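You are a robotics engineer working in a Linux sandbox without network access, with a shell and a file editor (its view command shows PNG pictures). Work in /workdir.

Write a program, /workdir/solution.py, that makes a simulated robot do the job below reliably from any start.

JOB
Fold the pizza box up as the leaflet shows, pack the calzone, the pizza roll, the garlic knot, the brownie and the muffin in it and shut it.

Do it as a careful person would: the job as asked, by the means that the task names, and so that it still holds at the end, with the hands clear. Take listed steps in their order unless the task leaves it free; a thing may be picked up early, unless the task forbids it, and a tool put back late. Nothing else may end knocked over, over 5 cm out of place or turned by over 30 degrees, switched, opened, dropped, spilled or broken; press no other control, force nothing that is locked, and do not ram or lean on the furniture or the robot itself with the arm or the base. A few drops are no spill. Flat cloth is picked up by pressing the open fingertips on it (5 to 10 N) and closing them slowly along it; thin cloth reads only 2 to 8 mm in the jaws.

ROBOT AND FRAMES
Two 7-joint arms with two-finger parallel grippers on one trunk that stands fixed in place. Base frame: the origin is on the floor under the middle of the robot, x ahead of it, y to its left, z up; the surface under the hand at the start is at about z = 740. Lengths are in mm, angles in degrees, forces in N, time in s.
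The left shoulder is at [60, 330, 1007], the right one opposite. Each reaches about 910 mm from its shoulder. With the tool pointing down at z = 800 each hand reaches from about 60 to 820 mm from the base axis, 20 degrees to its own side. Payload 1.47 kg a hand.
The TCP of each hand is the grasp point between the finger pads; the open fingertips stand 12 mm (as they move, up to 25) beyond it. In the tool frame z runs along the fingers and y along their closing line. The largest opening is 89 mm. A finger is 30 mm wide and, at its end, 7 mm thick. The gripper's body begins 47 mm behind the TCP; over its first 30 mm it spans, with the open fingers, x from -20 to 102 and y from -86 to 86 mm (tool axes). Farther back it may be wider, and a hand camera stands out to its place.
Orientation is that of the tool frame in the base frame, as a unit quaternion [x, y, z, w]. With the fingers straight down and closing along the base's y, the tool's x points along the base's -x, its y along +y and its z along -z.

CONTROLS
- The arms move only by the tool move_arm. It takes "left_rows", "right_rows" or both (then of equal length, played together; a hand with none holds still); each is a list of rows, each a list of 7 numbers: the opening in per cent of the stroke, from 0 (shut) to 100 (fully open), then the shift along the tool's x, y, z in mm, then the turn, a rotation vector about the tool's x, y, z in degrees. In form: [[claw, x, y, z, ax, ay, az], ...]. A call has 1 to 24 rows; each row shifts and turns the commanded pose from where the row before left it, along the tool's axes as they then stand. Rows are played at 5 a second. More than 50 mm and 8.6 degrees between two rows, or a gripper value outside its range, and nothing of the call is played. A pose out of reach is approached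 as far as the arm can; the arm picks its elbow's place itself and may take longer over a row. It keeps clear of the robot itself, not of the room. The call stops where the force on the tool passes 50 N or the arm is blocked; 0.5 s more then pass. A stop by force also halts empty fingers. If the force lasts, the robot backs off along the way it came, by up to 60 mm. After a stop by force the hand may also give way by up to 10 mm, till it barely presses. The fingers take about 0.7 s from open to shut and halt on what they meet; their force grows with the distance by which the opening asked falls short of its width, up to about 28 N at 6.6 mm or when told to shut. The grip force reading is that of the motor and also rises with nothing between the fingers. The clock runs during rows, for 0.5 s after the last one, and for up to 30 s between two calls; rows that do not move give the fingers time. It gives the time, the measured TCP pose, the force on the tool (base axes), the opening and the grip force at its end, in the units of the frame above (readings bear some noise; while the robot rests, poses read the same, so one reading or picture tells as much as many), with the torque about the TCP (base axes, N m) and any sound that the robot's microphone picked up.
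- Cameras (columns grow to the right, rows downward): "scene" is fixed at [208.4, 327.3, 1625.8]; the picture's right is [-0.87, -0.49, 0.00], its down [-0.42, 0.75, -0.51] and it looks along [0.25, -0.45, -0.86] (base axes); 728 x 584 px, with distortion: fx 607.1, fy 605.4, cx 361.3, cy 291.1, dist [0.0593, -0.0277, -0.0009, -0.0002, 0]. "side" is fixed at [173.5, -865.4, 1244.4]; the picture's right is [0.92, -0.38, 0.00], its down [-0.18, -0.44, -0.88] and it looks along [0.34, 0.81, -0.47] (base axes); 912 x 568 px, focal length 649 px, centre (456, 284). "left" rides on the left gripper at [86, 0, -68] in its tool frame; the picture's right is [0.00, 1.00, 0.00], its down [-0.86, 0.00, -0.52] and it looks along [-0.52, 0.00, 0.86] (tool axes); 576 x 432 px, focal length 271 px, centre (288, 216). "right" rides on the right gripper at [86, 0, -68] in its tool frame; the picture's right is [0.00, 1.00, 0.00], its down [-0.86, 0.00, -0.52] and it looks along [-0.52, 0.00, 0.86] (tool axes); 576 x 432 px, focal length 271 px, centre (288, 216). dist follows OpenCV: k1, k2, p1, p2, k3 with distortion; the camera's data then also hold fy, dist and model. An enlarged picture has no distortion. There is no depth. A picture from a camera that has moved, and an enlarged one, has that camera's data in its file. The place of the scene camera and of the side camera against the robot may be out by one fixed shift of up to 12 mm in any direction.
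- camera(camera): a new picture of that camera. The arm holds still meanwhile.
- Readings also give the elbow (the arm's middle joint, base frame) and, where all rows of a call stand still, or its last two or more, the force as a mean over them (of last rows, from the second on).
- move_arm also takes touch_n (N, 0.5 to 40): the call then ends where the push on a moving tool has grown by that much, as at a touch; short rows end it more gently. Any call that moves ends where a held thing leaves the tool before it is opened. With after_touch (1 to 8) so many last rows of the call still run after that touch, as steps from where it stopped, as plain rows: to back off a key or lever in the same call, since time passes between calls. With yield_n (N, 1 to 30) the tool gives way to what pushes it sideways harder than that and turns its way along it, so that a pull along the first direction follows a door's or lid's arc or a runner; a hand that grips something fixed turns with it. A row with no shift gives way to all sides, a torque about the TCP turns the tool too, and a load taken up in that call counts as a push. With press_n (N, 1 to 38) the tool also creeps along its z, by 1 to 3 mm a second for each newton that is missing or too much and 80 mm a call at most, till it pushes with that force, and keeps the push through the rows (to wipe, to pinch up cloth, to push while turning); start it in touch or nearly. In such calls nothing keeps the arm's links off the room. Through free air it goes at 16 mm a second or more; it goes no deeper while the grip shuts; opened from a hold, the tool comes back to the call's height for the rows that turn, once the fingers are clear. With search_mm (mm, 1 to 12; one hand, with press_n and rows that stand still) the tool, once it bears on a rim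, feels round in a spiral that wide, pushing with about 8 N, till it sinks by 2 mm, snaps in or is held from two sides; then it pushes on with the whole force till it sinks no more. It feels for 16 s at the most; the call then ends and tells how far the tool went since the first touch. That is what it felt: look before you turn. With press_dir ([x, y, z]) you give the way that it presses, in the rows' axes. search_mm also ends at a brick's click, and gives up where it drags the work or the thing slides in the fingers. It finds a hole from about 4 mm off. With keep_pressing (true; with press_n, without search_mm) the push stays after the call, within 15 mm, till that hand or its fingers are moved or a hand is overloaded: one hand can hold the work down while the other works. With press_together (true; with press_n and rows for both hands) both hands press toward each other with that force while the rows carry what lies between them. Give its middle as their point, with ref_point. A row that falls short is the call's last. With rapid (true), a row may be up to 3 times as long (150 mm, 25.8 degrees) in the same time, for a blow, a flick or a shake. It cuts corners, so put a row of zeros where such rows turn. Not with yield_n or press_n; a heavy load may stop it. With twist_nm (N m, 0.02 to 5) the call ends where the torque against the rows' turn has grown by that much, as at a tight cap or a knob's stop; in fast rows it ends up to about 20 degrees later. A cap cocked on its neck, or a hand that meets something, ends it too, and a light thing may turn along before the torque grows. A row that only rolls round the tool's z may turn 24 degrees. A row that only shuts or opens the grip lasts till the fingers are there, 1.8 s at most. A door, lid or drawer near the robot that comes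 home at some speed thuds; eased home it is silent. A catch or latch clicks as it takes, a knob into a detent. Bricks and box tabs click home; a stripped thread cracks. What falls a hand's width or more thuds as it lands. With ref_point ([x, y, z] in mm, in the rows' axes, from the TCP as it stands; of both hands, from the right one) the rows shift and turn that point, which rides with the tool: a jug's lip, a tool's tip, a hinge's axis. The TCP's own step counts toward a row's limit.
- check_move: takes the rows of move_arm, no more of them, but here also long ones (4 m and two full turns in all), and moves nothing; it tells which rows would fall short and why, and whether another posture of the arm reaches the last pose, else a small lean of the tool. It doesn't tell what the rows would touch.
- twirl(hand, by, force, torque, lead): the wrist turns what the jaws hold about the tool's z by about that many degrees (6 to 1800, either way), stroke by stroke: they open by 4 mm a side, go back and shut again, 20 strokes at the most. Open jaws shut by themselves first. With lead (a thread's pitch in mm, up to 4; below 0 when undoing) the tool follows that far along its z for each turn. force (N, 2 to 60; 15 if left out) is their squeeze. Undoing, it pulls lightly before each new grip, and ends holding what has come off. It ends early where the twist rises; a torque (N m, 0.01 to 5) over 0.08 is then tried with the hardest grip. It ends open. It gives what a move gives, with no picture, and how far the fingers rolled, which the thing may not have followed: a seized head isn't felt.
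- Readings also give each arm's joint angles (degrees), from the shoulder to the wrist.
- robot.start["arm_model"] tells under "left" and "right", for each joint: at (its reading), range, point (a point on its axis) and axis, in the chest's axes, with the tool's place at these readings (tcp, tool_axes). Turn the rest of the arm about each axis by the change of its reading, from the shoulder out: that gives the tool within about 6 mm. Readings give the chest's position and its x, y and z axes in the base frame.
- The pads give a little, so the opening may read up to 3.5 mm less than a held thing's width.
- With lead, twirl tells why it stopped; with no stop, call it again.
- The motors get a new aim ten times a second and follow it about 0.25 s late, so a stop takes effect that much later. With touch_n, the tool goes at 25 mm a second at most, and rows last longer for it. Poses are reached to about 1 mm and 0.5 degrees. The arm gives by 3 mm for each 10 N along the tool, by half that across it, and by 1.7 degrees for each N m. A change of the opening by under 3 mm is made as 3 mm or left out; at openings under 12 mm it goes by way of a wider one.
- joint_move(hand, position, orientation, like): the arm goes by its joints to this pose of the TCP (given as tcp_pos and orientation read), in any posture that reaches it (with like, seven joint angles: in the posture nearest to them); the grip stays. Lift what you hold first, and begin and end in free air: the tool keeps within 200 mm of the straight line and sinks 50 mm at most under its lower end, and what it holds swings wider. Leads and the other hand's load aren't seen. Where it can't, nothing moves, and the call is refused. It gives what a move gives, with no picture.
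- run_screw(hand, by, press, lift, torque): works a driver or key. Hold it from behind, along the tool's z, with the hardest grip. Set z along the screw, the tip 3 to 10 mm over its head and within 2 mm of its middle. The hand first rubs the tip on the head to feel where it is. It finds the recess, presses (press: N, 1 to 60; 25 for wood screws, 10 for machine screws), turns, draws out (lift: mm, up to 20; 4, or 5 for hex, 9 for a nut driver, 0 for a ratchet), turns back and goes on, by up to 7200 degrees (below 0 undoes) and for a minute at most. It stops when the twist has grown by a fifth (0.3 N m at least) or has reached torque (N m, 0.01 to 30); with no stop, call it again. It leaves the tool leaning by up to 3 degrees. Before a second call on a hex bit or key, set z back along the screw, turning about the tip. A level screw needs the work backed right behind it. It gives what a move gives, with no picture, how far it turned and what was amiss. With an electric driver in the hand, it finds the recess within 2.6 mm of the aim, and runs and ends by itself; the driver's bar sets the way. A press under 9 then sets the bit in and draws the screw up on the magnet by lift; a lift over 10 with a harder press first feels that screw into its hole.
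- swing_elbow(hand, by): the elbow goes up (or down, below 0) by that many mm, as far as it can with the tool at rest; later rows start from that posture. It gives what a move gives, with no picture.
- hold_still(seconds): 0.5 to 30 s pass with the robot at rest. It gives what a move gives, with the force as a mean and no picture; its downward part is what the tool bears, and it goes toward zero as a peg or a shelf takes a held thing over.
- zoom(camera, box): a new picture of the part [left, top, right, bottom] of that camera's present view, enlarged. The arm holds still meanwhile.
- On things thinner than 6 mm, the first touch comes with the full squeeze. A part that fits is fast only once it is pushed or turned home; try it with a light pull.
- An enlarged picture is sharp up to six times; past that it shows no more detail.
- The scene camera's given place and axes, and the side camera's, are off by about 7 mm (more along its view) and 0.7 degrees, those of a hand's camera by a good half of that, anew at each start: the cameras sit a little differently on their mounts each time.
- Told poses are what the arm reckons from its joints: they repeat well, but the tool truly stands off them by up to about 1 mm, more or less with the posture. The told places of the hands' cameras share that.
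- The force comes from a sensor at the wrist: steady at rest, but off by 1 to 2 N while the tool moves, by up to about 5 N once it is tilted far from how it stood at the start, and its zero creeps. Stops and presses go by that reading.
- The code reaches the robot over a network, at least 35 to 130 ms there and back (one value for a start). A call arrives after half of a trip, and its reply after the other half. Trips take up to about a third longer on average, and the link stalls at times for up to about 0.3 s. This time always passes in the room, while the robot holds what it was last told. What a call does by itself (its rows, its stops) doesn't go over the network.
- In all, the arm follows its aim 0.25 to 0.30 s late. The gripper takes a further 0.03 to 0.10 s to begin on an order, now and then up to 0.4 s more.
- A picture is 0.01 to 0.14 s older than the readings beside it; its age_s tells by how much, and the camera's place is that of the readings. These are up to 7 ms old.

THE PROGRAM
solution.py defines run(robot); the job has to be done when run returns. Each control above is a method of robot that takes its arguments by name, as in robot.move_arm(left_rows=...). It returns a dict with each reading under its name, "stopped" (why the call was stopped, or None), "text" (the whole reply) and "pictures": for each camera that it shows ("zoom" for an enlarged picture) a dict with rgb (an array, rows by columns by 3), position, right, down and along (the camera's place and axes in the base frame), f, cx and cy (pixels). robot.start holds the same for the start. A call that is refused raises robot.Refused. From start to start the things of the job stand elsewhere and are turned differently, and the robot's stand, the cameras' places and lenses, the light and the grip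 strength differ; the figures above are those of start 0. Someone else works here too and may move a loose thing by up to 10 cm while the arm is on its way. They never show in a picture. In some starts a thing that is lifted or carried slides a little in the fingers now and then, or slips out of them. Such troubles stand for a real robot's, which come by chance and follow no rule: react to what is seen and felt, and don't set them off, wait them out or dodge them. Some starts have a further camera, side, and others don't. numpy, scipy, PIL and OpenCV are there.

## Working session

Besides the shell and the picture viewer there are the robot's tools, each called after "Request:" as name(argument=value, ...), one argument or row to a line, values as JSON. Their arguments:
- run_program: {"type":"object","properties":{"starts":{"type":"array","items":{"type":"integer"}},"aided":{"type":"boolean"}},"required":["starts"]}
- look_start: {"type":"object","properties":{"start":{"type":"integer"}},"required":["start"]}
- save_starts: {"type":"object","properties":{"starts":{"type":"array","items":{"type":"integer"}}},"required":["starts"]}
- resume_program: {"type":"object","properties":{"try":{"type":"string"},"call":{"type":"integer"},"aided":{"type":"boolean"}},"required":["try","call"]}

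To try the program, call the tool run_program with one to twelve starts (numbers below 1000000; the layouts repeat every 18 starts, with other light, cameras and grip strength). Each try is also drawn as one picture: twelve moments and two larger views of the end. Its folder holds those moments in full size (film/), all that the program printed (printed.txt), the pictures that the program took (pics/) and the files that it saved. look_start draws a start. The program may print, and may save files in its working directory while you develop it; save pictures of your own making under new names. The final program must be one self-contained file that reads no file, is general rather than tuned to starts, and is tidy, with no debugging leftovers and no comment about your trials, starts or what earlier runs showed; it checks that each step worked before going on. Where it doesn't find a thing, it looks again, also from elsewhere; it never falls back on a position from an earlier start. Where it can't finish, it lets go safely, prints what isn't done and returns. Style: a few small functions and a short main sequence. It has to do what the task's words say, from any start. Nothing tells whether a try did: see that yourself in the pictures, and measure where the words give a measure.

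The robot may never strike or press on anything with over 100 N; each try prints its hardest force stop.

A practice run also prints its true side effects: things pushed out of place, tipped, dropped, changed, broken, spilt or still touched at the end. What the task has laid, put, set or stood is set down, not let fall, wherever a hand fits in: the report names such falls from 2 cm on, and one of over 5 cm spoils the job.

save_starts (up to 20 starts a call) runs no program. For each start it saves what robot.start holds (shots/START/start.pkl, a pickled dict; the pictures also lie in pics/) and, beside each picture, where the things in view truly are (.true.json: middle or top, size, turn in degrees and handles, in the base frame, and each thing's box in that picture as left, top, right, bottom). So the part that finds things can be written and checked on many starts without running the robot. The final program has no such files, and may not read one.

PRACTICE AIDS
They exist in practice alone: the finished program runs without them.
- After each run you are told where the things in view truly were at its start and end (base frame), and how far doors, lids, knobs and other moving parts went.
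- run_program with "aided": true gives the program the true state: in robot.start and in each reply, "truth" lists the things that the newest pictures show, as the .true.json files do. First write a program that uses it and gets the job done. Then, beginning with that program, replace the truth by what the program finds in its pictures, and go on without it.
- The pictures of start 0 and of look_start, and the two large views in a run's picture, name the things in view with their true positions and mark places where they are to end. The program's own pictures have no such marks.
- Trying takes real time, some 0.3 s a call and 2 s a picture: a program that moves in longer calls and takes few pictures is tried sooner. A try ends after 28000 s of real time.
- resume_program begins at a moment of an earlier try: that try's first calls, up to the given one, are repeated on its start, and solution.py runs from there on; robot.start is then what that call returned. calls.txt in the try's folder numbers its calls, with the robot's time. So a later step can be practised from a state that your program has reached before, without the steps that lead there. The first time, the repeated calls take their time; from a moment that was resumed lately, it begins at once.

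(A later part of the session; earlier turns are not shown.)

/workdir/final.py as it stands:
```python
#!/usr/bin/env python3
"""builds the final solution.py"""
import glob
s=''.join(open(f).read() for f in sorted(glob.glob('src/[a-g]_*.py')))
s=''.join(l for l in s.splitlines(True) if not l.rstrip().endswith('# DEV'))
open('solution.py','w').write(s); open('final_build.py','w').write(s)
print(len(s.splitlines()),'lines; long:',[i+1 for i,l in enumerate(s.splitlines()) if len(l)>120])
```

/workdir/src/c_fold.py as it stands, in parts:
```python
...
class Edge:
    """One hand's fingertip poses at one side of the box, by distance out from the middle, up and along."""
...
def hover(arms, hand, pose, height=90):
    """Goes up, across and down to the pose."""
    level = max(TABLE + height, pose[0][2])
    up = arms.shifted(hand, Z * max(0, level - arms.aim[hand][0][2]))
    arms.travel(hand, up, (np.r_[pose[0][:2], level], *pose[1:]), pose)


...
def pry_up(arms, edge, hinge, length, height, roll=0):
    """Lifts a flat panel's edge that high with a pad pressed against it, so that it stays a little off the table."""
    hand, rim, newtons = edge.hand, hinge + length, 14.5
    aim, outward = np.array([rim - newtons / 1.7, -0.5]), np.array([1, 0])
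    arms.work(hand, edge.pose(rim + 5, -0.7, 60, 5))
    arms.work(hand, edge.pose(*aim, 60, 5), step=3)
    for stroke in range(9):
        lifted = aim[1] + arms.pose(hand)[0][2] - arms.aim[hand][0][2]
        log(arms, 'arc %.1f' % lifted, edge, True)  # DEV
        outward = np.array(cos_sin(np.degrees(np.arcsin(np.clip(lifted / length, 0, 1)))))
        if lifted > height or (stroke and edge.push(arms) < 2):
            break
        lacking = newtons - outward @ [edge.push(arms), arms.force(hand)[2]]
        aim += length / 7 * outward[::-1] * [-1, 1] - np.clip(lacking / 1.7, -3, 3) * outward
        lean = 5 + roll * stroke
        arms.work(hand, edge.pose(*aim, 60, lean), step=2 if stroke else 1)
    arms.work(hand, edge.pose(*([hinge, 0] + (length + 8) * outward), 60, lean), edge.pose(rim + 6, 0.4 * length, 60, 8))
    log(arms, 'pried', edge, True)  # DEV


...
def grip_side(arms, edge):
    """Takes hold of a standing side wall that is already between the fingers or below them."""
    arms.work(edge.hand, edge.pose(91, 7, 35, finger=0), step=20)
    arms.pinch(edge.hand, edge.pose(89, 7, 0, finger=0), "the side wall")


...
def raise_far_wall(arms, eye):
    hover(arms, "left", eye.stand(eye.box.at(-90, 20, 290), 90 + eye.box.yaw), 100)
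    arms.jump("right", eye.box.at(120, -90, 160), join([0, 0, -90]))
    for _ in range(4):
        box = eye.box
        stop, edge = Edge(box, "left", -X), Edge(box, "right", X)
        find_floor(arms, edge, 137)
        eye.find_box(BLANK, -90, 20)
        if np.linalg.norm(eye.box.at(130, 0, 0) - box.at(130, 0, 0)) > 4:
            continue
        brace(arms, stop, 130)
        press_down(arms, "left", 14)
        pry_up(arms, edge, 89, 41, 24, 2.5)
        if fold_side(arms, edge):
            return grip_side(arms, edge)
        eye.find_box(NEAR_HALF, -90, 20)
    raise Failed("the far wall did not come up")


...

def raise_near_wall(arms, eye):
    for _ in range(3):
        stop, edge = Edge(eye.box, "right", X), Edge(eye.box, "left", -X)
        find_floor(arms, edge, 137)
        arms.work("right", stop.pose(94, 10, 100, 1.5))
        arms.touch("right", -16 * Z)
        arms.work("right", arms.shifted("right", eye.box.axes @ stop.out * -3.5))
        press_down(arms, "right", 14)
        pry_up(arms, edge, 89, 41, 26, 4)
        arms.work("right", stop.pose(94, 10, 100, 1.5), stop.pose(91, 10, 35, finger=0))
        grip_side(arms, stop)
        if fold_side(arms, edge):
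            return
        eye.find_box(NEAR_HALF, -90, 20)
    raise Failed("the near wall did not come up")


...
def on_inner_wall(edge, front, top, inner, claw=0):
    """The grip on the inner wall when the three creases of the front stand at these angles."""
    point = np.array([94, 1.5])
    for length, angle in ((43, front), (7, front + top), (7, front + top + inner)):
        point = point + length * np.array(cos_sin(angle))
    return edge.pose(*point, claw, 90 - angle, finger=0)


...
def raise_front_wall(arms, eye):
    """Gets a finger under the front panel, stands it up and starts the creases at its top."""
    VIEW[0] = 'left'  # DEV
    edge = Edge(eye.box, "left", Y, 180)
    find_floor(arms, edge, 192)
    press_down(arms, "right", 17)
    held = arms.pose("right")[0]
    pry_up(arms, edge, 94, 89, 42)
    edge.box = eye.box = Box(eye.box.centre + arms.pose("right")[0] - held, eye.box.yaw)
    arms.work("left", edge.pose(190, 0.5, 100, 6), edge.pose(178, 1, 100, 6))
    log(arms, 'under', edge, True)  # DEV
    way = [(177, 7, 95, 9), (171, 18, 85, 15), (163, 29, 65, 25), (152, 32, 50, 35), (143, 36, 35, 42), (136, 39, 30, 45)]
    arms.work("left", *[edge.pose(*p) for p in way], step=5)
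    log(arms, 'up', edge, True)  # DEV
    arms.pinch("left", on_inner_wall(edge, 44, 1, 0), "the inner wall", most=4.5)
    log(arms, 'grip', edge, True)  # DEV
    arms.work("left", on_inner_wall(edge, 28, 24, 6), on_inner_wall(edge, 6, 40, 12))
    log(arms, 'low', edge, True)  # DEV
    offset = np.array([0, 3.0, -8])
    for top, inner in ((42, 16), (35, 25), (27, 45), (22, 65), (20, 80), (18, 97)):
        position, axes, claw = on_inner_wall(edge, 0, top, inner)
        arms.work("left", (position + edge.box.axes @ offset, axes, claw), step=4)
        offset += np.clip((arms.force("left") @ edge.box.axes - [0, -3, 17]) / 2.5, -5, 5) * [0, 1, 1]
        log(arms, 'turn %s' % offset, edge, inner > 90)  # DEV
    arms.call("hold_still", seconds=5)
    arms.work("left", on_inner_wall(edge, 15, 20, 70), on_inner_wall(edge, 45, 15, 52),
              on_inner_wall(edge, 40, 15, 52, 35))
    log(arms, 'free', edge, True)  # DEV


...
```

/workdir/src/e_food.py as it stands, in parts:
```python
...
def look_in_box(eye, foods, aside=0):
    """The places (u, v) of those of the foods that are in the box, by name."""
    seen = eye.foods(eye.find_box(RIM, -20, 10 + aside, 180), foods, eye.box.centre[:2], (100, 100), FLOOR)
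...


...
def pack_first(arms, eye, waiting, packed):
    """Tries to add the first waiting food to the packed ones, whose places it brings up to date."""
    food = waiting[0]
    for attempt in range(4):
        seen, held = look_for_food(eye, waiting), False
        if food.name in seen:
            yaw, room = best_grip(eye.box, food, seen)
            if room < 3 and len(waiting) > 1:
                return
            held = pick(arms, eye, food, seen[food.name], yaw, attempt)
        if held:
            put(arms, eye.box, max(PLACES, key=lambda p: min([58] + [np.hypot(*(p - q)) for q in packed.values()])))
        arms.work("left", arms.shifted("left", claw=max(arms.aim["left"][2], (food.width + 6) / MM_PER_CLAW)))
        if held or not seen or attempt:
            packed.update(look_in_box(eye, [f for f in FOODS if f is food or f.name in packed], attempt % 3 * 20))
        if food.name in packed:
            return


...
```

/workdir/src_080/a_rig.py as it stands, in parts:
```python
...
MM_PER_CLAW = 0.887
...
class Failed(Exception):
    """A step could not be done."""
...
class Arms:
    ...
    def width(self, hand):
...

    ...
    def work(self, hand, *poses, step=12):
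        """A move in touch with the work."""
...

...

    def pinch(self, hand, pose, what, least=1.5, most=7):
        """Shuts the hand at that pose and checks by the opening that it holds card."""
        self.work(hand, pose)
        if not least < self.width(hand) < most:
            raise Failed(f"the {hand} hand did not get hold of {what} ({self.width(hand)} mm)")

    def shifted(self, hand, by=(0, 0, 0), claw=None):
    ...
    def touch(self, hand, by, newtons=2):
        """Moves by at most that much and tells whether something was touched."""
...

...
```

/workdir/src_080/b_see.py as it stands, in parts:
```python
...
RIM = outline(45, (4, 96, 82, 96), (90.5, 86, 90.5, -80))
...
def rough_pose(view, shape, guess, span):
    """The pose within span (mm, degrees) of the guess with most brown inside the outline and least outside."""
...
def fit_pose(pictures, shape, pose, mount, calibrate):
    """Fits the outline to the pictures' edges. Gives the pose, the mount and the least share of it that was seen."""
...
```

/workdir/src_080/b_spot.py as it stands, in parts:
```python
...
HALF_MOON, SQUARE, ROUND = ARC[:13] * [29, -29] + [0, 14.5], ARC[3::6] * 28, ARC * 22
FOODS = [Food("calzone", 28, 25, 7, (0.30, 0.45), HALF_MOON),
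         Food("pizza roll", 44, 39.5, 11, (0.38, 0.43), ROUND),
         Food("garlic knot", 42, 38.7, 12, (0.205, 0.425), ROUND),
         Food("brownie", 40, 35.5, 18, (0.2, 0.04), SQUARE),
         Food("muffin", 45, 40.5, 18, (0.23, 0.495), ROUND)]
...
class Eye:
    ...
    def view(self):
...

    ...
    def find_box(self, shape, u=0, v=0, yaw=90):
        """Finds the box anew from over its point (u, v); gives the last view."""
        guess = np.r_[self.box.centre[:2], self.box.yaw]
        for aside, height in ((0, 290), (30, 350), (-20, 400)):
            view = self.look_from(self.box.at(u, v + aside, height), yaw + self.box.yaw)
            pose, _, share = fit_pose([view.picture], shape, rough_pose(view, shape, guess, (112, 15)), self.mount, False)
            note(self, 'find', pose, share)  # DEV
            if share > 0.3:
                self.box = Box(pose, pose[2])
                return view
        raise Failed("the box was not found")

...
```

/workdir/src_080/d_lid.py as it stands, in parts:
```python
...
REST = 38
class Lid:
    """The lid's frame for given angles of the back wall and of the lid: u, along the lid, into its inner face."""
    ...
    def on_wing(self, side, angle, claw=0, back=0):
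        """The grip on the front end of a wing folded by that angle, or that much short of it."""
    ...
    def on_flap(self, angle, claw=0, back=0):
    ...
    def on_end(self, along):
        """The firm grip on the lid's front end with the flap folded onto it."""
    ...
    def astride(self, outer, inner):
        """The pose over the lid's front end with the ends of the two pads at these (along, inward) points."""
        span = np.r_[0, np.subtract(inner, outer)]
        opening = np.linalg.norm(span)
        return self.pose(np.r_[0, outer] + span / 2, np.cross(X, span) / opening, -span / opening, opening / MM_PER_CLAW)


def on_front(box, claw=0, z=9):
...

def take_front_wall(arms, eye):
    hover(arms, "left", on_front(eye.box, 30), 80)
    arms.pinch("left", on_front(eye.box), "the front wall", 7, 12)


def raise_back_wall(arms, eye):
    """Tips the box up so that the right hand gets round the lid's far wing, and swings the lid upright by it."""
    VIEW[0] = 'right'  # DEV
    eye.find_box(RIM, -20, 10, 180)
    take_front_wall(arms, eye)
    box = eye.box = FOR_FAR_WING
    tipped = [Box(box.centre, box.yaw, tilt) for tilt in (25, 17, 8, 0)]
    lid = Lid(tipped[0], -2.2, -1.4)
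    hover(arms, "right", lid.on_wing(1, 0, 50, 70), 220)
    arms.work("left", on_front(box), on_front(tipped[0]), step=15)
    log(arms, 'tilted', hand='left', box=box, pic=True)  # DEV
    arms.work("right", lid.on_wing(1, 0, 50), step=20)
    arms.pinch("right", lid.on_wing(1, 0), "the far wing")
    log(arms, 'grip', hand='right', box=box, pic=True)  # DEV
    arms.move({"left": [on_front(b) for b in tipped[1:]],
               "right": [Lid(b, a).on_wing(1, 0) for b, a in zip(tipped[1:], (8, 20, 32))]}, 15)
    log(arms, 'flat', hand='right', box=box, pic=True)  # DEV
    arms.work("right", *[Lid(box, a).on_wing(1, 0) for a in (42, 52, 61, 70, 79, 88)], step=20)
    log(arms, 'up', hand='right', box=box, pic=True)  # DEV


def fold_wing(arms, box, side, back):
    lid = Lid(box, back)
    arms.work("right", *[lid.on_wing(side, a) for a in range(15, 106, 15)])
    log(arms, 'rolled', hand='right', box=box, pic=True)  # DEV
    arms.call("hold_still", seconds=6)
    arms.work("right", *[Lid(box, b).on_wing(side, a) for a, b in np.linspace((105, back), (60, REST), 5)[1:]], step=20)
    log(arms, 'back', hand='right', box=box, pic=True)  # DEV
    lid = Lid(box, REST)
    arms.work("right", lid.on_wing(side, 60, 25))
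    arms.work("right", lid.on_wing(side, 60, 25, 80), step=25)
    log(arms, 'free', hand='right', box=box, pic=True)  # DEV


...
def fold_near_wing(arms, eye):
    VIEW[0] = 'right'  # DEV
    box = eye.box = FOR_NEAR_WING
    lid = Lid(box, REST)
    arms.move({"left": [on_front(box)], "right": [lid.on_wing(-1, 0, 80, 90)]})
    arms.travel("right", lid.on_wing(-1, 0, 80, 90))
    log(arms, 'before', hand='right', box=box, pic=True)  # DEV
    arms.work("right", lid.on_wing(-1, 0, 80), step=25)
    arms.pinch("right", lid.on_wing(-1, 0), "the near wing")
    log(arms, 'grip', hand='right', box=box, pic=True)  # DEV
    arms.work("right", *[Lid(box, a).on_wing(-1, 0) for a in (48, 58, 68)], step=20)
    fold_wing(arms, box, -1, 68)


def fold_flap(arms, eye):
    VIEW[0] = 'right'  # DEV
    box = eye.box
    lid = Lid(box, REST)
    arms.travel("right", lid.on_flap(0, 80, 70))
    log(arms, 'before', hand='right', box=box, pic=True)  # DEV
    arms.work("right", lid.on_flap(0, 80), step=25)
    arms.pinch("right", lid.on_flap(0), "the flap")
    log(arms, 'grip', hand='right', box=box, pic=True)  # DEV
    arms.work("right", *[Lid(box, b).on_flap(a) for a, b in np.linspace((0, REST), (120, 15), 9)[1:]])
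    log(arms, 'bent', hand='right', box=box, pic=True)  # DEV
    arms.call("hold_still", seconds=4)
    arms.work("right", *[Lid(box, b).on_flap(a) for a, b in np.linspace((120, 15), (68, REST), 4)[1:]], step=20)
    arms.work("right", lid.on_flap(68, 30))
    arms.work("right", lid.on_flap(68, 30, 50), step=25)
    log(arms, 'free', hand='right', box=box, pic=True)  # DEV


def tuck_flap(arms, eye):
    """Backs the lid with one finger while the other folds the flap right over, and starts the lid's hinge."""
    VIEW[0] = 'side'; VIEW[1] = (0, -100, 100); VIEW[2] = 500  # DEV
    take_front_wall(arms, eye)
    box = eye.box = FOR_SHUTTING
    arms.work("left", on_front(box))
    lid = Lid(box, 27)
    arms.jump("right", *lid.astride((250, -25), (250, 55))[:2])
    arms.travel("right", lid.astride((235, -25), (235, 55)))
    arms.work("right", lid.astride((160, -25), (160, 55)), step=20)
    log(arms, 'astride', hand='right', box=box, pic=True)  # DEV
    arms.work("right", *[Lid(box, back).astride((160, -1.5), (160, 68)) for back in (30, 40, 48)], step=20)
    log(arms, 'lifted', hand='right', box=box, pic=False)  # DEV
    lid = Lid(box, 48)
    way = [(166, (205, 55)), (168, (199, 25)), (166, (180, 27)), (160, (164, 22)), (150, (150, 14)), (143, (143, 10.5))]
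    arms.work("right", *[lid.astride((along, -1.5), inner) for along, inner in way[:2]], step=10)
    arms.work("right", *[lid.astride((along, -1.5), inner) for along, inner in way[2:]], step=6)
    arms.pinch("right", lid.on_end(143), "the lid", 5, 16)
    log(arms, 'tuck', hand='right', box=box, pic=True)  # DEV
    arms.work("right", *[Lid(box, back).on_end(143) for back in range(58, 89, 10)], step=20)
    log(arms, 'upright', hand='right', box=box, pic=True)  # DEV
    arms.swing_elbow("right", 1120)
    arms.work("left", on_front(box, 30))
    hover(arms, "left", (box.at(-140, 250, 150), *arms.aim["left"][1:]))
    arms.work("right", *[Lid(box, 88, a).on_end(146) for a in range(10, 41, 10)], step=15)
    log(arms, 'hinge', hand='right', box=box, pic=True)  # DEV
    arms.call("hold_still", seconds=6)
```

```bash
cd /workdir && python3 - <<'E'
def sub(p,*pairs):
    s=open(p).read()
    for a,b in pairs:
        assert a in s,a
        s=s.replace(a,b)
    open(p,'w').write(s)
sub('src/e_food.py',('''            packed.update(look_in_box(eye, [f for f in FOODS if f is food or f.name in packed], attempt % 3 * 20))
        if food.name in packed:
            return
''','''            inside = look_in_box(eye, [f for f in FOODS if f is food or f.name in packed], attempt % 3 * 20)
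            if len(inside) > len(packed):
                return packed.update(inside)
'''))
sub('src/b_spot.py',('"calzone", 28, 25, 7','"calzone", 28, 25.7, 7'),('42, 38.7,','42, 39.1,'))
sub('src/a_rig.py',('''    def pinch(self, hand, pose, what, least=1.5, most=7):
        """Shuts the hand at that pose and checks by the opening that it holds card."""
        self.work(hand, pose)
        if not least < self.width(hand) < most:
            raise Failed(f"the {hand} hand did not get hold of {what} ({self.width(hand)} mm)")
''','''    def pinch(self, hand, what, *poses, step=12, within=(1.5, 7)):
        """A move with the hand shut that is checked by the opening for holding card at its end."""
        self.work(hand, *poses, step=step)
        if not within[0] < self.width(hand) < within[1]:
            raise Failed(f"the {hand} hand has no hold of {what}")
'''))
sub('src/c_fold.py',
('arms.pinch(edge.hand, edge.pose(89, 7, 0, finger=0), "the side wall")','arms.pinch(edge.hand, "the side wall", edge.pose(89, 7, 0, finger=0))'),
('arms.pinch("left", on_inner_wall(edge, 44, 1, 0), "the inner wall", most=4.5)','arms.pinch("left", "the inner wall", on_inner_wall(edge, 44, 1, 0), within=(1.5, 4.5))'),
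('''    for _ in range(4):
        box = eye.box
        stop, edge = Edge(box, "left", -X)''','''    for _ in range(6):
        box = eye.box
        stop, edge = Edge(box, "left", -X)'''),
('''def raise_near_wall(arms, eye):
    for _ in range(3):''','''def raise_near_wall(arms, eye):
    for _ in range(6):'''),
('''    arms.work(hand, edge.pose(*([hinge, 0] + (length + 8) * outward), 60, lean), edge.pose(rim + 6, 0.4 * length, 60, 8))
''','''    off_edge = [hinge, 0] + (length + 8) * outward
    arms.work(hand, edge.pose(*off_edge, 60, lean), edge.pose(rim + 6, 0.4 * length, 60, 8))
'''),
('''    aim, outward = np.array([rim - newtons / 1.7, -0.5]), np.array([1, 0])
    arms.work(hand, edge.pose(rim + 5, -0.7, 60, 5))
    arms.work(hand, edge.pose(*aim, 60, 5), step=3)
''','''    aim, lean = np.array([rim - newtons / 1.7, -0.5]), 5
    arms.work(hand, edge.pose(rim + 5, -0.7, 60, lean))
    arms.work(hand, edge.pose(*aim, 60, lean), step=3)
'''),
('''    """Lifts a flat panel's edge that high with a pad pressed against it, so that it stays a little off the table."""
''','''    """Lifts a flat panel's edge that high with a pad pressed against it, so that it stays a little off the table.

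    With each stroke the pad rolls that many degrees further under the edge.
    """
'''),
('''    way = [(177, 7, 95, 9), (171, 18, 85, 15), (163, 29, 65, 25), (152, 32, 50, 35), (143, 36, 35, 42), (136, 39, 30, 45)]
''','''    way = [(177, 7, 95, 9), (171, 18, 85, 15), (163, 29, 65, 25), (152, 32, 50, 35), (143, 36, 35, 42),
           (136, 39, 30, 45)]
'''))
sub('src/b_spot.py',('''            pose, _, share = fit_pose([view.picture], shape, rough_pose(view, shape, guess, (112, 15)), self.mount, False)
''','''            rough = rough_pose(view, shape, guess, (112, 15))
            pose, _, share = fit_pose([view.picture], shape, rough, self.mount, False)
'''))
sub('src/d_lid.py',
('''        return self.pose(np.r_[0, outer] + span / 2, np.cross(X, span) / opening, -span / opening, opening / MM_PER_CLAW)
''','''        closing = -span / opening
        return self.pose(np.r_[0, outer] + span / 2, np.cross(closing, X), closing, opening / MM_PER_CLAW)
'''),
('''    hover(arms, "left", on_front(eye.box, 30), 80)
    arms.pinch("left", on_front(eye.box), "the front wall", 7, 12)
''','''    """Looks for the box and pinches its front wall with the left hand."""
    for _ in range(3):
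        eye.find_box(RIM, -20, 10, 180)
        hover(arms, "left", on_front(eye.box, 30, 55), 80)
        if not arms.touch("left", -46 * Z, 8):
            arms.work("left", on_front(eye.box))
            if 7 < arms.width("left") < 12:
                return
            arms.work("left", on_front(eye.box, 30))
    raise Failed("the left hand has no hold of the front wall")
'''),
('''    eye.find_box(RIM, -20, 10, 180)
    take_front_wall(arms, eye)
    box = eye.box = FOR_FAR''','''    take_front_wall(arms, eye)
    box = eye.box = FOR_FAR'''),
('arms.pinch("right", lid.on_wing(1, 0), "the far wing")','arms.pinch("right", "the far wing", lid.on_wing(1, 0))'),
('arms.work("right", *[Lid(box, a).on_wing(1, 0) for a in (42, 52, 61, 70, 79, 88)], step=20)','arms.pinch("right", "the far wing", *[Lid(box, a).on_wing(1, 0) for a in (42, 52, 61, 70, 79, 88)], step=20)'),
('arms.work("right", *[lid.on_wing(side, a) for a in range(15, 106, 15)])','arms.pinch("right", "the wing", *[lid.on_wing(side, a) for a in range(15, 106, 15)])'),
('arms.pinch("right", lid.on_wing(-1, 0), "the near wing")','arms.pinch("right", "the near wing", lid.on_wing(-1, 0))'),
('arms.pinch("right", lid.on_flap(0), "the flap")','arms.pinch("right", "the flap", lid.on_flap(0))'),
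('arms.work("right", *[Lid(box, b).on_flap(a) for a, b in np.linspace((0, REST), (120, 15), 9)[1:]])','arms.pinch("right", "the flap", *[Lid(box, b).on_flap(a) for a, b in np.linspace((0, REST), (120, 15), 9)[1:]])'),
('arms.pinch("right", lid.on_end(143), "the lid", 5, 16)','arms.pinch("right", "the lid", lid.on_end(143), within=(5, 16))'),
('arms.work("right", *[Lid(box, 88, a).on_end(146) for a in range(10, 41, 10)], step=15)','arms.pinch("right", "the lid", *[Lid(box, 88, a).on_end(146) for a in range(10, 41, 10)], step=15, within=(5, 16))'))
E
./final.py; ./mk.py pack..press_lid 80:43 --nopics
```

```text
1043 lines; long: []
resume 080_start43 181
```

Request:
resume_program(
  try="080_start43",
  call=181,
  aided=true,
)

```text
start 43: the program ran to its end; ended at 664 s after 144 calls; force stops 0; side effects: none; picture: runs/084_start43/film.png
truly, at the start (base frame, mm): pizza box middle [450.0, -160.0, 741.0], turned 170.0 degrees; calzone middle [325.0, 204.0, 764.0], turned -87.0 degrees; pizza box inside top [450.0, -161.0, 743.0], turned 170.0 degrees; pizza roll middle [427.0, 213.0, 763.0], turned -87.0 degrees; garlic knot middle [529.0, 218.0, 763.0], turned -87.0 degrees; brownie middle [379.0, 138.0, 763.0], turned -87.0 degrees; muffin middle [481.0, 144.0, 766.0], turned -87.0 degrees; bread board middle [429.0, 177.0, 746.0], turned -87.0 degrees; dishtowel middle [677.0, 156.0, 768.0], its own corners [[634.0, 176.0, 741.0], [664.0, 237.0, 766.0], [632.0, 220.0, 768.0], [717.0, 38.0, 754.0]], 16% lying open; pizza box right front ear middle [361.0, -25.0, 741.0], turned to -0.0 degrees (shut 90.0, open 0.0); pizza box right side middle [341.0, -141.0, 741.0], turned to 0.0 degrees (shut 90.0, open 0.0); pizza box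 front wall middle [470.0, -46.0, 741.0], turned to -0.0 degrees (shut 90.0, open 0.0); pizza box wall top middle [474.0, -21.0, 741.0], turned to 0.0 degrees (shut 90.0, open 0.0); pizza box inner wall middle [478.0, 3.0, 741.0], turned to 0.0 degrees (shut 90.0, open 0.0); pizza box right back ear middle [322.0, -254.0, 741.0], turned to 0.0 degrees (shut 90.0, open 0.0); pizza box back wall middle [430.0, -274.0, 741.0], turned to -0.0 degrees (shut 90.0, open 0.0)
truly, at the end (base frame, mm): pizza box middle [434.0, -75.0, 741.0], turned 175.0 degrees; calzone middle [475.0, -32.0, 755.0], turned 174.0 degrees; pizza box inside top [433.0, -77.0, 743.0], turned 175.0 degrees; pizza roll middle [434.0, -73.0, 754.0], turned -106.0 degrees; garlic knot middle [391.0, -122.0, 754.0], turned -110.0 degrees; brownie middle [469.0, -130.0, 754.0], turned 175.0 degrees; muffin middle [399.0, -24.0, 757.0], turned -106.0 degrees; pizza box wall top middle [442.0, 16.0, 785.0], turned to 77.1 degrees (shut 90.0, open 0.0); pizza box lid middle [433.0, -79.0, 782.0], turned to 90.9 degrees (shut 90.0, open 0.0); pizza box left back ear middle [490.0, -171.0, 763.0], turned to 89.9 degrees (shut 90.0, open 0.0); pizza box inner wall middle [441.0, 12.0, 765.0], turned to 101.7 degrees (shut 90.0, open 0.0); pizza box left lid wing middle [518.0, -84.0, 766.0], turned to 87.4 degrees (shut 90.0, open 0.0); pizza box left side middle [523.0, -83.0, 763.0], turned to 89.1 degrees (shut 90.0, open 0.0); pizza box front wall middle [442.0, 19.0, 763.0], turned to 89.5 degrees (shut 90.0, open 0.0); pizza box leaflet middle [753.0, -197.0, 873.0], turned -103.0 degrees; pizza box right lid wing middle [349.0, -69.0, 766.0], turned to 87.4 degrees (shut 90.0, open 0.0)
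truly, parts that move: pizza box right front ear turns from 90 (shut) to 0 (open) degrees: -0 at the start, -2.8 to 155.5 on the way, 89.5 at the end; pizza box right side turns from 90 (shut) to 0 (open) degrees: 0 at the start, 0 to 136.5 on the way, 88.5 at the end; pizza box front wall turns from 90 (shut) to 0 (open) degrees: -0 at the start, -0.3 to 90.7 on the way, 89.5 at the end; pizza box wall top turns from 90 (shut) to 0 (open) degrees: 0 at the start, 0 to 82.5 on the way, 77.1 at the end; pizza box inner wall turns from 90 (shut) to 0 (open) degrees: 0 at the start, -2.5 to 131.1 on the way, 101.7 at the end; pizza box right back ear turns from 90 (shut) to 0 (open) degrees: 0 at the start, -3 to 158.5 on the way, 89.9 at the end; pizza box back wall turns from 90 (shut) to 0 (open) degrees: -0 at the start, -0.5 to 90.6 on the way, 90.4 at the end; pizza box lid flap turns from 90 (shut) to 0 (open) degrees: 0 at the start, -0.1 to 172 on the way, 101.4 at the end
== end call 325 t 663.5
```

```bash
cd /workdir && sed -n '/== pack/,$p' runs/084_start43/log.txt | grep -vE "^(arc|astride|lifted|beside|holds p)" | cut -c1-150 | sed 's/  */ /g' | head -70
```

```text
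== pack call 181 t 337.2
 find [ 446.6 -107.3 16.1] share 0.65 ('err', array([ 0.6, -2.3, 0.1]))
 foods 184 
 rejump [82.9, -67.9, -73.9, 140.3, -38.8, 62.0, -53.2]
 foods 187 zone 0.86 [ 2. -1.] -3 | roll 0.83 [ 1. -1.] | knot 0.69 [-3. -3.] | wnie 0.84 [1. 0.] -3 | ffin 0.82 [ 1. -1.]
 foods 189 zone 0.76 [ 0. -1.] -3
 floor 12 12.417249154453202 [-0.3 0.7 1.9]
 holds 28.1 [4.5, 4.3, 4.3]
STOPPED stopped in row 18 (left hand): the held thing left the tool; the commanded pose is now the measured one
 carried 26.1 0.0 [0.1 0.7 0. ]
 find [ 446.5 -107.2 16. ] share 0.65 ('err', array([ 0.5, -2.2, 0. ]))
 foods 200 zone --
 rejump [67.2, -36.3, -64.3, 142.9, -1.9, 50.6, -82.0]
 foods 203 zone 0.63 [-1. 2.] -3 | roll 0.84 [ 1. -1.] | knot 0.75 [-2. -2.] | wnie 0.85 [1. 0.] 2 | ffin 0.83 [ 1. -1.]
 foods 205 roll 0.83 [ 1. -1.] | knot 0.72 [-2. -2.] | wnie 0.85 [1. 0.] 2 | ffin 0.83 [ 1. -1.] | zone 0.63 [-1. 2.] -3
 foods 207 roll 0.56 [-1. 1.]
 floor 12 12.403382187147713 [-0.2 0.9 1. ]
 holds 40.2 [1.6, 1.3, 1.9]
 carried 40.2 1.2 [ 0.3 0.9 -0.3]
 find [ 446.6 -107.4 16. ] share 0.62 ('err', array([ 0.6, -2.4, 0. ]))
 foods 218 roll 0.82 [1. 1.]
 rejump [73.8, -47.1, -69.6, 142.8, -16.0, 52.2, -70.8]
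 foods 221 knot 0.73 [-3. -2.] | wnie 0.86 [1. 0.] 2 | ffin 0.83 [ 1. -1.] | zone 0.62 [-1. 2.] -3
 foods 223 knot 0.63 [0. 1.]
 floor 12 12.34261555806097 [-0.1 0.5 0.4]
 holds 40.6 [1.8, 2.2, 2.2]
 carried 40.6 1.5 [ 0. 0.5 -0.1]
 find [ 446.3 -107.6 16. ] share 0.65 ('err', array([ 0.3, -2.6, -0. ]))
 foods 234 roll 0.82 [0. 0.] | knot 0.77 [0. 0.]
 rejump [80.0, -59.9, -73.0, 141.1, -30.9, 57.8, -58.9]
 foods 237 wnie 0.86 [1. 0.] 2 | ffin 0.83 [ 1. -1.] | zone 0.62 [-2. 2.] -3
 foods 239 wnie 0.65 [-2. 0.] -3
 floor 12 12.48184892897416 [-0.3 0.6 0.8]
 holds 36.3 [1.8, 2.3, 1.3]
 carried 36.3 2.1 [-0.2 0.7 -0.5]
 find [ 446.2 -107.5 16.1] share 0.62 ('err', array([ 0.2, -2.5, 0.1]))
 foods 250 roll 0.81 [1. 0.] | knot 0.77 [0. 0.] | wnie 0.70 [-2. -1.] 4
 rejump [70.9, -41.0, -67.4, 142.7, -8.5, 51.1, -76.8]
 foods 253 ffin 0.83 [ 1. -1.] | zone 0.71 [0. 0.] 2
 foods 255 ffin 0.85 [1. 0.]
 floor 12 12.683765501691141 [-1.4 0.7 1.7]
 holds 41.0 [1.3, 1.3, 1.1]
 carried 41.0 1.4 [-0.3 1. -0.2]
 find [ 446.3 -107.7 16.1] share 0.61 ('err', array([ 0.3, -2.7, 0.1]))
 foods 266 roll 0.82 [1. 0.] | knot 0.76 [0. 0.] | wnie 0.69 [-2. -1.] -1 | ffin 0.84 [ 1. -2.]
 rejump [74.0, -46.9, -69.8, 142.7, -16.0, 52.1, -71.1]
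 foods 269 zone 0.70 [0. 0.] 2
 foods 271 zone 0.82 [-1. -3.] 2
 floor 12 12.417249154453202 [-0.8 1. 0.6]
 holds 27.7 [4.1, 3.6, 3.1]
 carried 27.7 3.3 [-0.5 0.8 -0.3]
 find [ 446.6 -107.3 16.1] share 0.65 ('err', array([ 0.6, -2.3, 0.1]))
 foods 281 zone 0.89 [-0. -1.] 0 | roll 0.81 [2. 1.] | knot 0.76 [1. 1.] | wnie 0.69 [-1. -0.] 4 | ffin 0.83 [ 2. -1.]
 after ([446.0, -105.0, 741.0], -164.0, 0) lf=67 rs=89 wt=79 rlw=60 llw=60 rfe=90 iw=100 rbe=82
 bw~27 lid -1
== tuck_flap call 282 t 567.0
 find [ 446.6 -107.2 16.1] share 0.64 ('err', array([ 0.6, -2.2, 0.1]))
tuck p [ 0.3 -232.8 160.8] e [ 0.3 -0.6 0.6] F [-1.8 -2.5 2.5] w 7.4 O [-0.6 3.5 0. ]
upright p [ -0.7 -98.4 211.6] e [-0.7 -0.5 -0.3] F [-2.2 -0.6 2.8] w 7.4 O [-0.4 1.3 -0.1]
 elbow [115.1, -451.1, 1273.2]
 elbow [232.0, -546.1, 1118.9] [-61.6, 71.7, 113.3, 126.2, -60.6, 94.7, 73.1]
hinge p [ -0.6 12.4 176.4] e [-0.6 0.2 -0.2] F [-1.2 -0.8 0.9] w 7.4 O [-0.4 0.8 -0.3]
 after ([441.0, -74.0, 742.0], 177.0, 0) lf=172 lid=37 rlw=60 llw=60 wt=77 iw=102 fw=90 rs=89 ls=89
 bw~91 lid 37
== guide_wings call 302 t 606.9
 after ([434.0, -75.0, 741.0], 175.0, 0) rlw=86 rs=88 lid=66 rfe=90 lf=104 rbe=90 wt=77 iw=102 fw=90
 bw~90 lid 66
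== press_lid call 313 t 630.2
felt p [ 0.5 50.3 113.3] e [0. 0. 0.] F [-0.4 0.9 -0.3] w 0.0 O [-1.3 -0.3 0.5]
press p [ 0.7 50.4 69. ] e [0.7 0.4 1.6] F [-0.6 1.8 3.2] w 0.0 O [-1.3 -0.3 0.6]
```

```bash
cd /workdir && cp -r src src_084
./final.py && python3 -c "import ast;ast.parse(open('solution.py').read())" && grep -nE "DEV|log\(|VIEW|note|print" solution.py
```

```text
1043 lines; long: []
229:        return np.log(cv2.GaussianBlur(self.picture["rgb"].astype(np.float32), (0, 0), 1.0) + 4)
242:        """log(red / green) and log(green / blue) at these points, which do not change with the light's strength."""
1041:            print(f"Stopped: {trouble}. Not done:", ", ".join(s.__name__.replace("_", " ") for s in STEPS[index:]))
1043:    print("Done: the box is folded, packed and shut.")
```

Request:
run_program(
  starts=[180,181,182,183,184,185,186,187,188,189,190,191],
)

```text
start 180: the program ran to its end; ended at 629 s after 294 calls; force stops 0; side effects: none; picture: runs/085_start180/film.png
truly, at the start (base frame, mm): pizza box middle [493.0, -127.0, 741.0], turned 166.0 degrees; calzone middle [305.0, 168.0, 764.0], turned -72.0 degrees; pizza box inside top [493.0, -129.0, 743.0], turned 166.0 degrees; pizza roll middle [402.0, 203.0, 763.0], turned -72.0 degrees; garlic knot middle [499.0, 234.0, 763.0], turned -72.0 degrees; brownie middle [375.0, 119.0, 763.0], turned -72.0 degrees; muffin middle [472.0, 150.0, 766.0], turned -72.0 degrees; pizza box right side middle [386.0, -100.0, 741.0], turned to 0.0 degrees (shut 90.0, open 0.0); pizza box right front ear middle [415.0, 14.0, 741.0], turned to -0.0 degrees (shut 90.0, open 0.0); pizza box right back ear middle [358.0, -212.0, 741.0], turned to 0.0 degrees (shut 90.0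, open 0.0); pizza box front wall middle [521.0, -15.0, 741.0], turned to -0.0 degrees (shut 90.0, open 0.0); bread board middle [413.0, 168.0, 746.0], turned -72.0 degrees; pizza box wall top middle [527.0, 9.0, 741.0], turned to 0.0 degrees (shut 90.0, open 0.0); pizza box back wall middle [465.0, -239.0, 741.0], turned to -0.0 degrees (shut 90.0, open 0.0); pizza box inner wall middle [533.0, 33.0, 741.0], turned to 0.0 degrees (shut 90.0, open 0.0); pizza box left side middle [601.0, -154.0, 741.0], turned to 0.0 degrees (shut 90.0, open 0.0)
truly, at the end (base frame, mm): pizza box middle [434.0, -75.0, 741.0], turned 175.0 degrees; calzone middle [431.0, -73.0, 755.0], turned 174.0 degrees; pizza box inside top [434.0, -77.0, 743.0], turned 175.0 degrees; pizza roll middle [387.0, -122.0, 754.0], turned -92.0 degrees; garlic knot middle [470.0, -129.0, 754.0], turned -91.0 degrees; brownie middle [479.0, -33.0, 754.0], turned -95.0 degrees; muffin middle [400.0, -26.0, 757.0], turned -92.0 degrees; pizza box wall top middle [442.0, 15.0, 785.0], turned to 76.4 degrees (shut 90.0, open 0.0); pizza box lid middle [433.0, -80.0, 782.0], turned to 90.9 degrees (shut 90.0, open 0.0); pizza box left back ear middle [491.0, -172.0, 763.0], turned to 89.9 degrees (shut 90.0, open 0.0); pizza box inner wall middle [442.0, 11.0, 765.0], turned to 102.3 degrees (shut 90.0, open 0.0); pizza box lid flap middle [441.0, 4.0, 764.0], turned to 103.4 degrees (shut 90.0, open 0.0); pizza box left lid wing middle [519.0, -85.0, 766.0], turned to 87.4 degrees (shut 90.0, open 0.0); pizza box front wall middle [442.0, 18.0, 763.0], turned to 89.5 degrees (shut 90.0, open 0.0); pizza box left side middle [523.0, -83.0, 763.0], turned to 89.1 degrees (shut 90.0, open 0.0); pizza box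 left front ear middle [504.0, 10.0, 763.0], turned to 89.6 degrees (shut 90.0, open 0.0)
truly, parts that move: pizza box right side turns from 90 (shut) to 0 (open) degrees: 0 at the start, 0 to 136.1 on the way, 88.4 at the end; pizza box right front ear turns from 90 (shut) to 0 (open) degrees: -0 at the start, -2.3 to 157.9 on the way, 89.6 at the end; pizza box right back ear turns from 90 (shut) to 0 (open) degrees: 0 at the start, -2.4 to 156.5 on the way, 89.9 at the end; pizza box front wall turns from 90 (shut) to 0 (open) degrees: -0 at the start, -0.3 to 90.7 on the way, 89.5 at the end; pizza box wall top turns from 90 (shut) to 0 (open) degrees: 0 at the start, 0 to 82.2 on the way, 76.4 at the end; pizza box back wall turns from 90 (shut) to 0 (open) degrees: -0 at the start, -0.2 to 90.5 on the way, 90.5 at the end; pizza box inner wall turns from 90 (shut) to 0 (open) degrees: 0 at the start, -3.9 to 132.7 on the way, 102.3 at the end; pizza box left side turns from 90 (shut) to 0 (open) degrees: 0 at the start, 0 to 135.7 on the way, 89.1 at the end
Done: the box is folded, packed and shut.

start 181: the program ran to its end; ended at 638 s after 308 calls; force stops 0; side effects: none; picture: runs/085_start181/film.png
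truly, at the start (base frame, mm): pizza box middle [458.0, -161.0, 741.0], turned 176.0 degrees; calzone middle [328.0, 196.0, 764.0], turned -84.0 degrees; pizza box inside top [458.0, -162.0, 743.0], turned 176.0 degrees; pizza roll middle [429.0, 211.0, 763.0], turned -84.0 degrees; garlic knot middle [530.0, 222.0, 763.0], turned -84.0 degrees; brownie middle [386.0, 134.0, 763.0], turned -84.0 degrees; muffin middle [487.0, 145.0, 766.0], turned -84.0 degrees; pizza box front wall middle [465.0, -45.0, 741.0], turned to -0.0 degrees (shut 90.0, open 0.0); pizza box wall top middle [467.0, -20.0, 741.0], turned to 0.0 degrees (shut 90.0, open 0.0); pizza box inner wall middle [468.0, 4.0, 741.0], turned to 0.0 degrees (shut 90.0, open 0.0); pizza box right side middle [347.0, -154.0, 741.0], turned to 0.0 degrees (shut 90.0, open 0.0); pizza box right front ear middle [355.0, -36.0, 741.0], turned to -0.0 degrees (shut 90.0, open 0.0); pizza box left side middle [568.0, -168.0, 741.0], turned to 0.0 degrees (shut 90.0, open 0.0); pizza box left front ear middle [576.0, -50.0, 741.0], turned to -0.0 degrees (shut 90.0, open 0.0); pizza box back wall middle [450.0, -276.0, 741.0], turned to -0.0 degrees (shut 90.0, open 0.0); pizza box right back ear middle [340.0, -268.0, 741.0], turned to 0.0 degrees (shut 90.0, open 0.0)
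truly, at the end (base frame, mm): pizza box middle [439.0, -75.0, 741.0], turned 173.0 degrees; calzone middle [438.0, -73.0, 755.0], turned 173.0 degrees; pizza box inside top [439.0, -77.0, 743.0], turned 173.0 degrees; pizza roll middle [393.0, -121.0, 754.0], turned -105.0 degrees; garlic knot middle [474.0, -127.0, 754.0], turned -108.0 degrees; brownie middle [482.0, -33.0, 754.0], turned -97.0 degrees; muffin middle [404.0, -24.0, 757.0], turned -105.0 degrees; pizza box wall top middle [449.0, 15.0, 785.0], turned to 75.6 degrees (shut 90.0, open 0.0); pizza box lid middle [438.0, -80.0, 782.0], turned to 91.3 degrees (shut 90.0, open 0.0); pizza box left back ear middle [493.0, -173.0, 763.0], turned to 89.9 degrees (shut 90.0, open 0.0); pizza box left lid wing middle [523.0, -87.0, 765.0], turned to 87.4 degrees (shut 90.0, open 0.0); pizza box inner wall middle [449.0, 12.0, 765.0], turned to 103.2 degrees (shut 90.0, open 0.0); pizza box left side middle [528.0, -85.0, 763.0], turned to 89.1 degrees (shut 90.0, open 0.0); pizza box lid flap middle [448.0, 4.0, 762.0], turned to 103.3 degrees (shut 90.0, open 0.0); pizza box front wall middle [450.0, 19.0, 763.0], turned to 89.5 degrees (shut 90.0, open 0.0); pizza box right front ear middle [388.0, 22.0, 763.0], turned to 89.6 degrees (shut 90.0, open 0.0)
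truly, parts that move: pizza box front wall turns from 90 (shut) to 0 (open) degrees: -0 at the start, -0.3 to 90.7 on the way, 89.5 at the end; pizza box wall top turns from 90 (shut) to 0 (open) degrees: 0 at the start, 0 to 81.5 on the way, 75.6 at the end; pizza box inner wall turns from 90 (shut) to 0 (open) degrees: 0 at the start, -4.5 to 128.3 on the way, 103.2 at the end; pizza box right side turns from 90 (shut) to 0 (open) degrees: 0 at the start, 0 to 136.7 on the way, 89.1 at the end; pizza box right front ear turns from 90 (shut) to 0 (open) degrees: -0 at the start, -3.1 to 156.2 on the way, 89.6 at the end; pizza box left side turns from 90 (shut) to 0 (open) degrees: 0 at the start, 0 to 136 on the way, 89.1 at the end; pizza box left front ear turns from 90 (shut) to 0 (open) degrees: -0 at the start, -3.3 to 158.5 on the way, 89.6 at the end; pizza box back wall turns from 90 (shut) to 0 (open) degrees: -0 at the start, -0.1 to 90.6 on the way, 89.6 at the end
Done: the box is folded, packed and shut.

start 182: the program ran to its end; ended at 620 s after 302 calls; force stops 0; side effects: none; picture: runs/085_start182/film.png
truly, at the start (base frame, mm): pizza box middle [448.0, -166.0, 741.0], turned 153.0 degrees; calzone middle [325.0, 188.0, 764.0], turned -87.0 degrees; pizza box inside top [448.0, -167.0, 743.0], turned 153.0 degrees; pizza roll middle [426.0, 195.0, 763.0], turned -87.0 degrees; garlic knot middle [528.0, 200.0, 763.0], turned -87.0 degrees; brownie middle [379.0, 121.0, 763.0], turned -87.0 degrees; muffin middle [481.0, 126.0, 766.0], turned -87.0 degrees; pizza box front wall middle [500.0, -62.0, 741.0], turned to -0.0 degrees (shut 90.0, open 0.0); pizza box right side middle [349.0, -116.0, 741.0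], turned to 0.0 degrees (shut 90.0, open 0.0); pizza box wall top middle [512.0, -40.0, 741.0], turned to 0.0 degrees (shut 90.0, open 0.0); pizza box right front ear middle [403.0, -11.0, 741.0], turned to -0.0 degrees (shut 90.0, open 0.0); pizza box inner wall middle [523.0, -18.0, 741.0], turned to 0.0 degrees (shut 90.0, open 0.0); pizza box left side middle [547.0, -216.0, 741.0], turned to 0.0 degrees (shut 90.0, open 0.0); pizza box left front ear middle [600.0, -110.0, 741.0], turned to -0.0 degrees (shut 90.0, open 0.0); pizza box back wall middle [396.0, -269.0, 741.0], turned to -0.0 degrees (shut 90.0, open 0.0); bread board middle [428.0, 160.0, 746.0], turned -87.0 degrees
truly, at the end (base frame, mm): pizza box middle [432.0, -80.0, 741.0], turned 171.0 degrees; calzone middle [432.0, -75.0, 755.0], turned 170.0 degrees; pizza box inside top [432.0, -82.0, 743.0], turned 171.0 degrees; pizza roll middle [384.0, -122.0, 754.0], turned -110.0 degrees; garlic knot middle [463.0, -136.0, 754.0], turned -113.0 degrees; brownie middle [480.0, -38.0, 754.0], turned -99.0 degrees; muffin middle [399.0, -25.0, 757.0], turned -111.0 degrees; pizza box wall top middle [447.0, 10.0, 785.0], turned to 74.7 degrees (shut 90.0, open 0.0); pizza box lid middle [432.0, -85.0, 781.0], turned to 92.0 degrees (shut 90.0, open 0.0); pizza box inner wall middle [446.0, 6.0, 765.0], turned to 104.0 degrees (shut 90.0, open 0.0); pizza box left side middle [521.0, -94.0, 763.0], turned to 89.2 degrees (shut 90.0, open 0.0); pizza box left lid wing middle [516.0, -96.0, 764.0], turned to 87.4 degrees (shut 90.0, open 0.0); pizza box front wall middle [448.0, 13.0, 763.0], turned to 89.6 degrees (shut 90.0, open 0.0); pizza box lid flap middle [445.0, -2.0, 760.0], turned to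 103.3 degrees (shut 90.0, open 0.0); pizza box left back ear middle [482.0, -180.0, 763.0], turned to 89.8 degrees (shut 90.0, open 0.0); pizza box left front ear middle [508.0, 0.0, 763.0], turned to 89.6 degrees (shut 90.0, open 0.0)
truly, parts that move: pizza box front wall turns from 90 (shut) to 0 (open) degrees: -0 at the start, -0.3 to 90.7 on the way, 89.6 at the end; pizza box right side turns from 90 (shut) to 0 (open) degrees: 0 at the start, 0 to 137.1 on the way, 88.3 at the end; pizza box wall top turns from 90 (shut) to 0 (open) degrees: 0 at the start, 0 to 80.7 on the way, 74.7 at the end; pizza box right front ear turns from 90 (shut) to 0 (open) degrees: -0 at the start, -3.8 to 156.8 on the way, 89.6 at the end; pizza box inner wall turns from 90 (shut) to 0 (open) degrees: 0 at the start, -3.9 to 127.9 on the way, 104 at the end; pizza box left side turns from 90 (shut) to 0 (open) degrees: 0 at the start, 0 to 136.4 on the way, 89.2 at the end; pizza box left front ear turns from 90 (shut) to 0 (open) degrees: -0 at the start, -4.1 to 159.4 on the way, 89.6 at the end; pizza box back wall turns from 90 (shut) to 0 (open) degrees: -0 at the start, -0.5 to 90.6 on the way, 90.2 at the end
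Done: the box is folded, packed and shut.

start 183: the program ran to its end; ended at 664 s after 334 calls; force stops 0; side effects: none; picture: runs/085_start183/film.png
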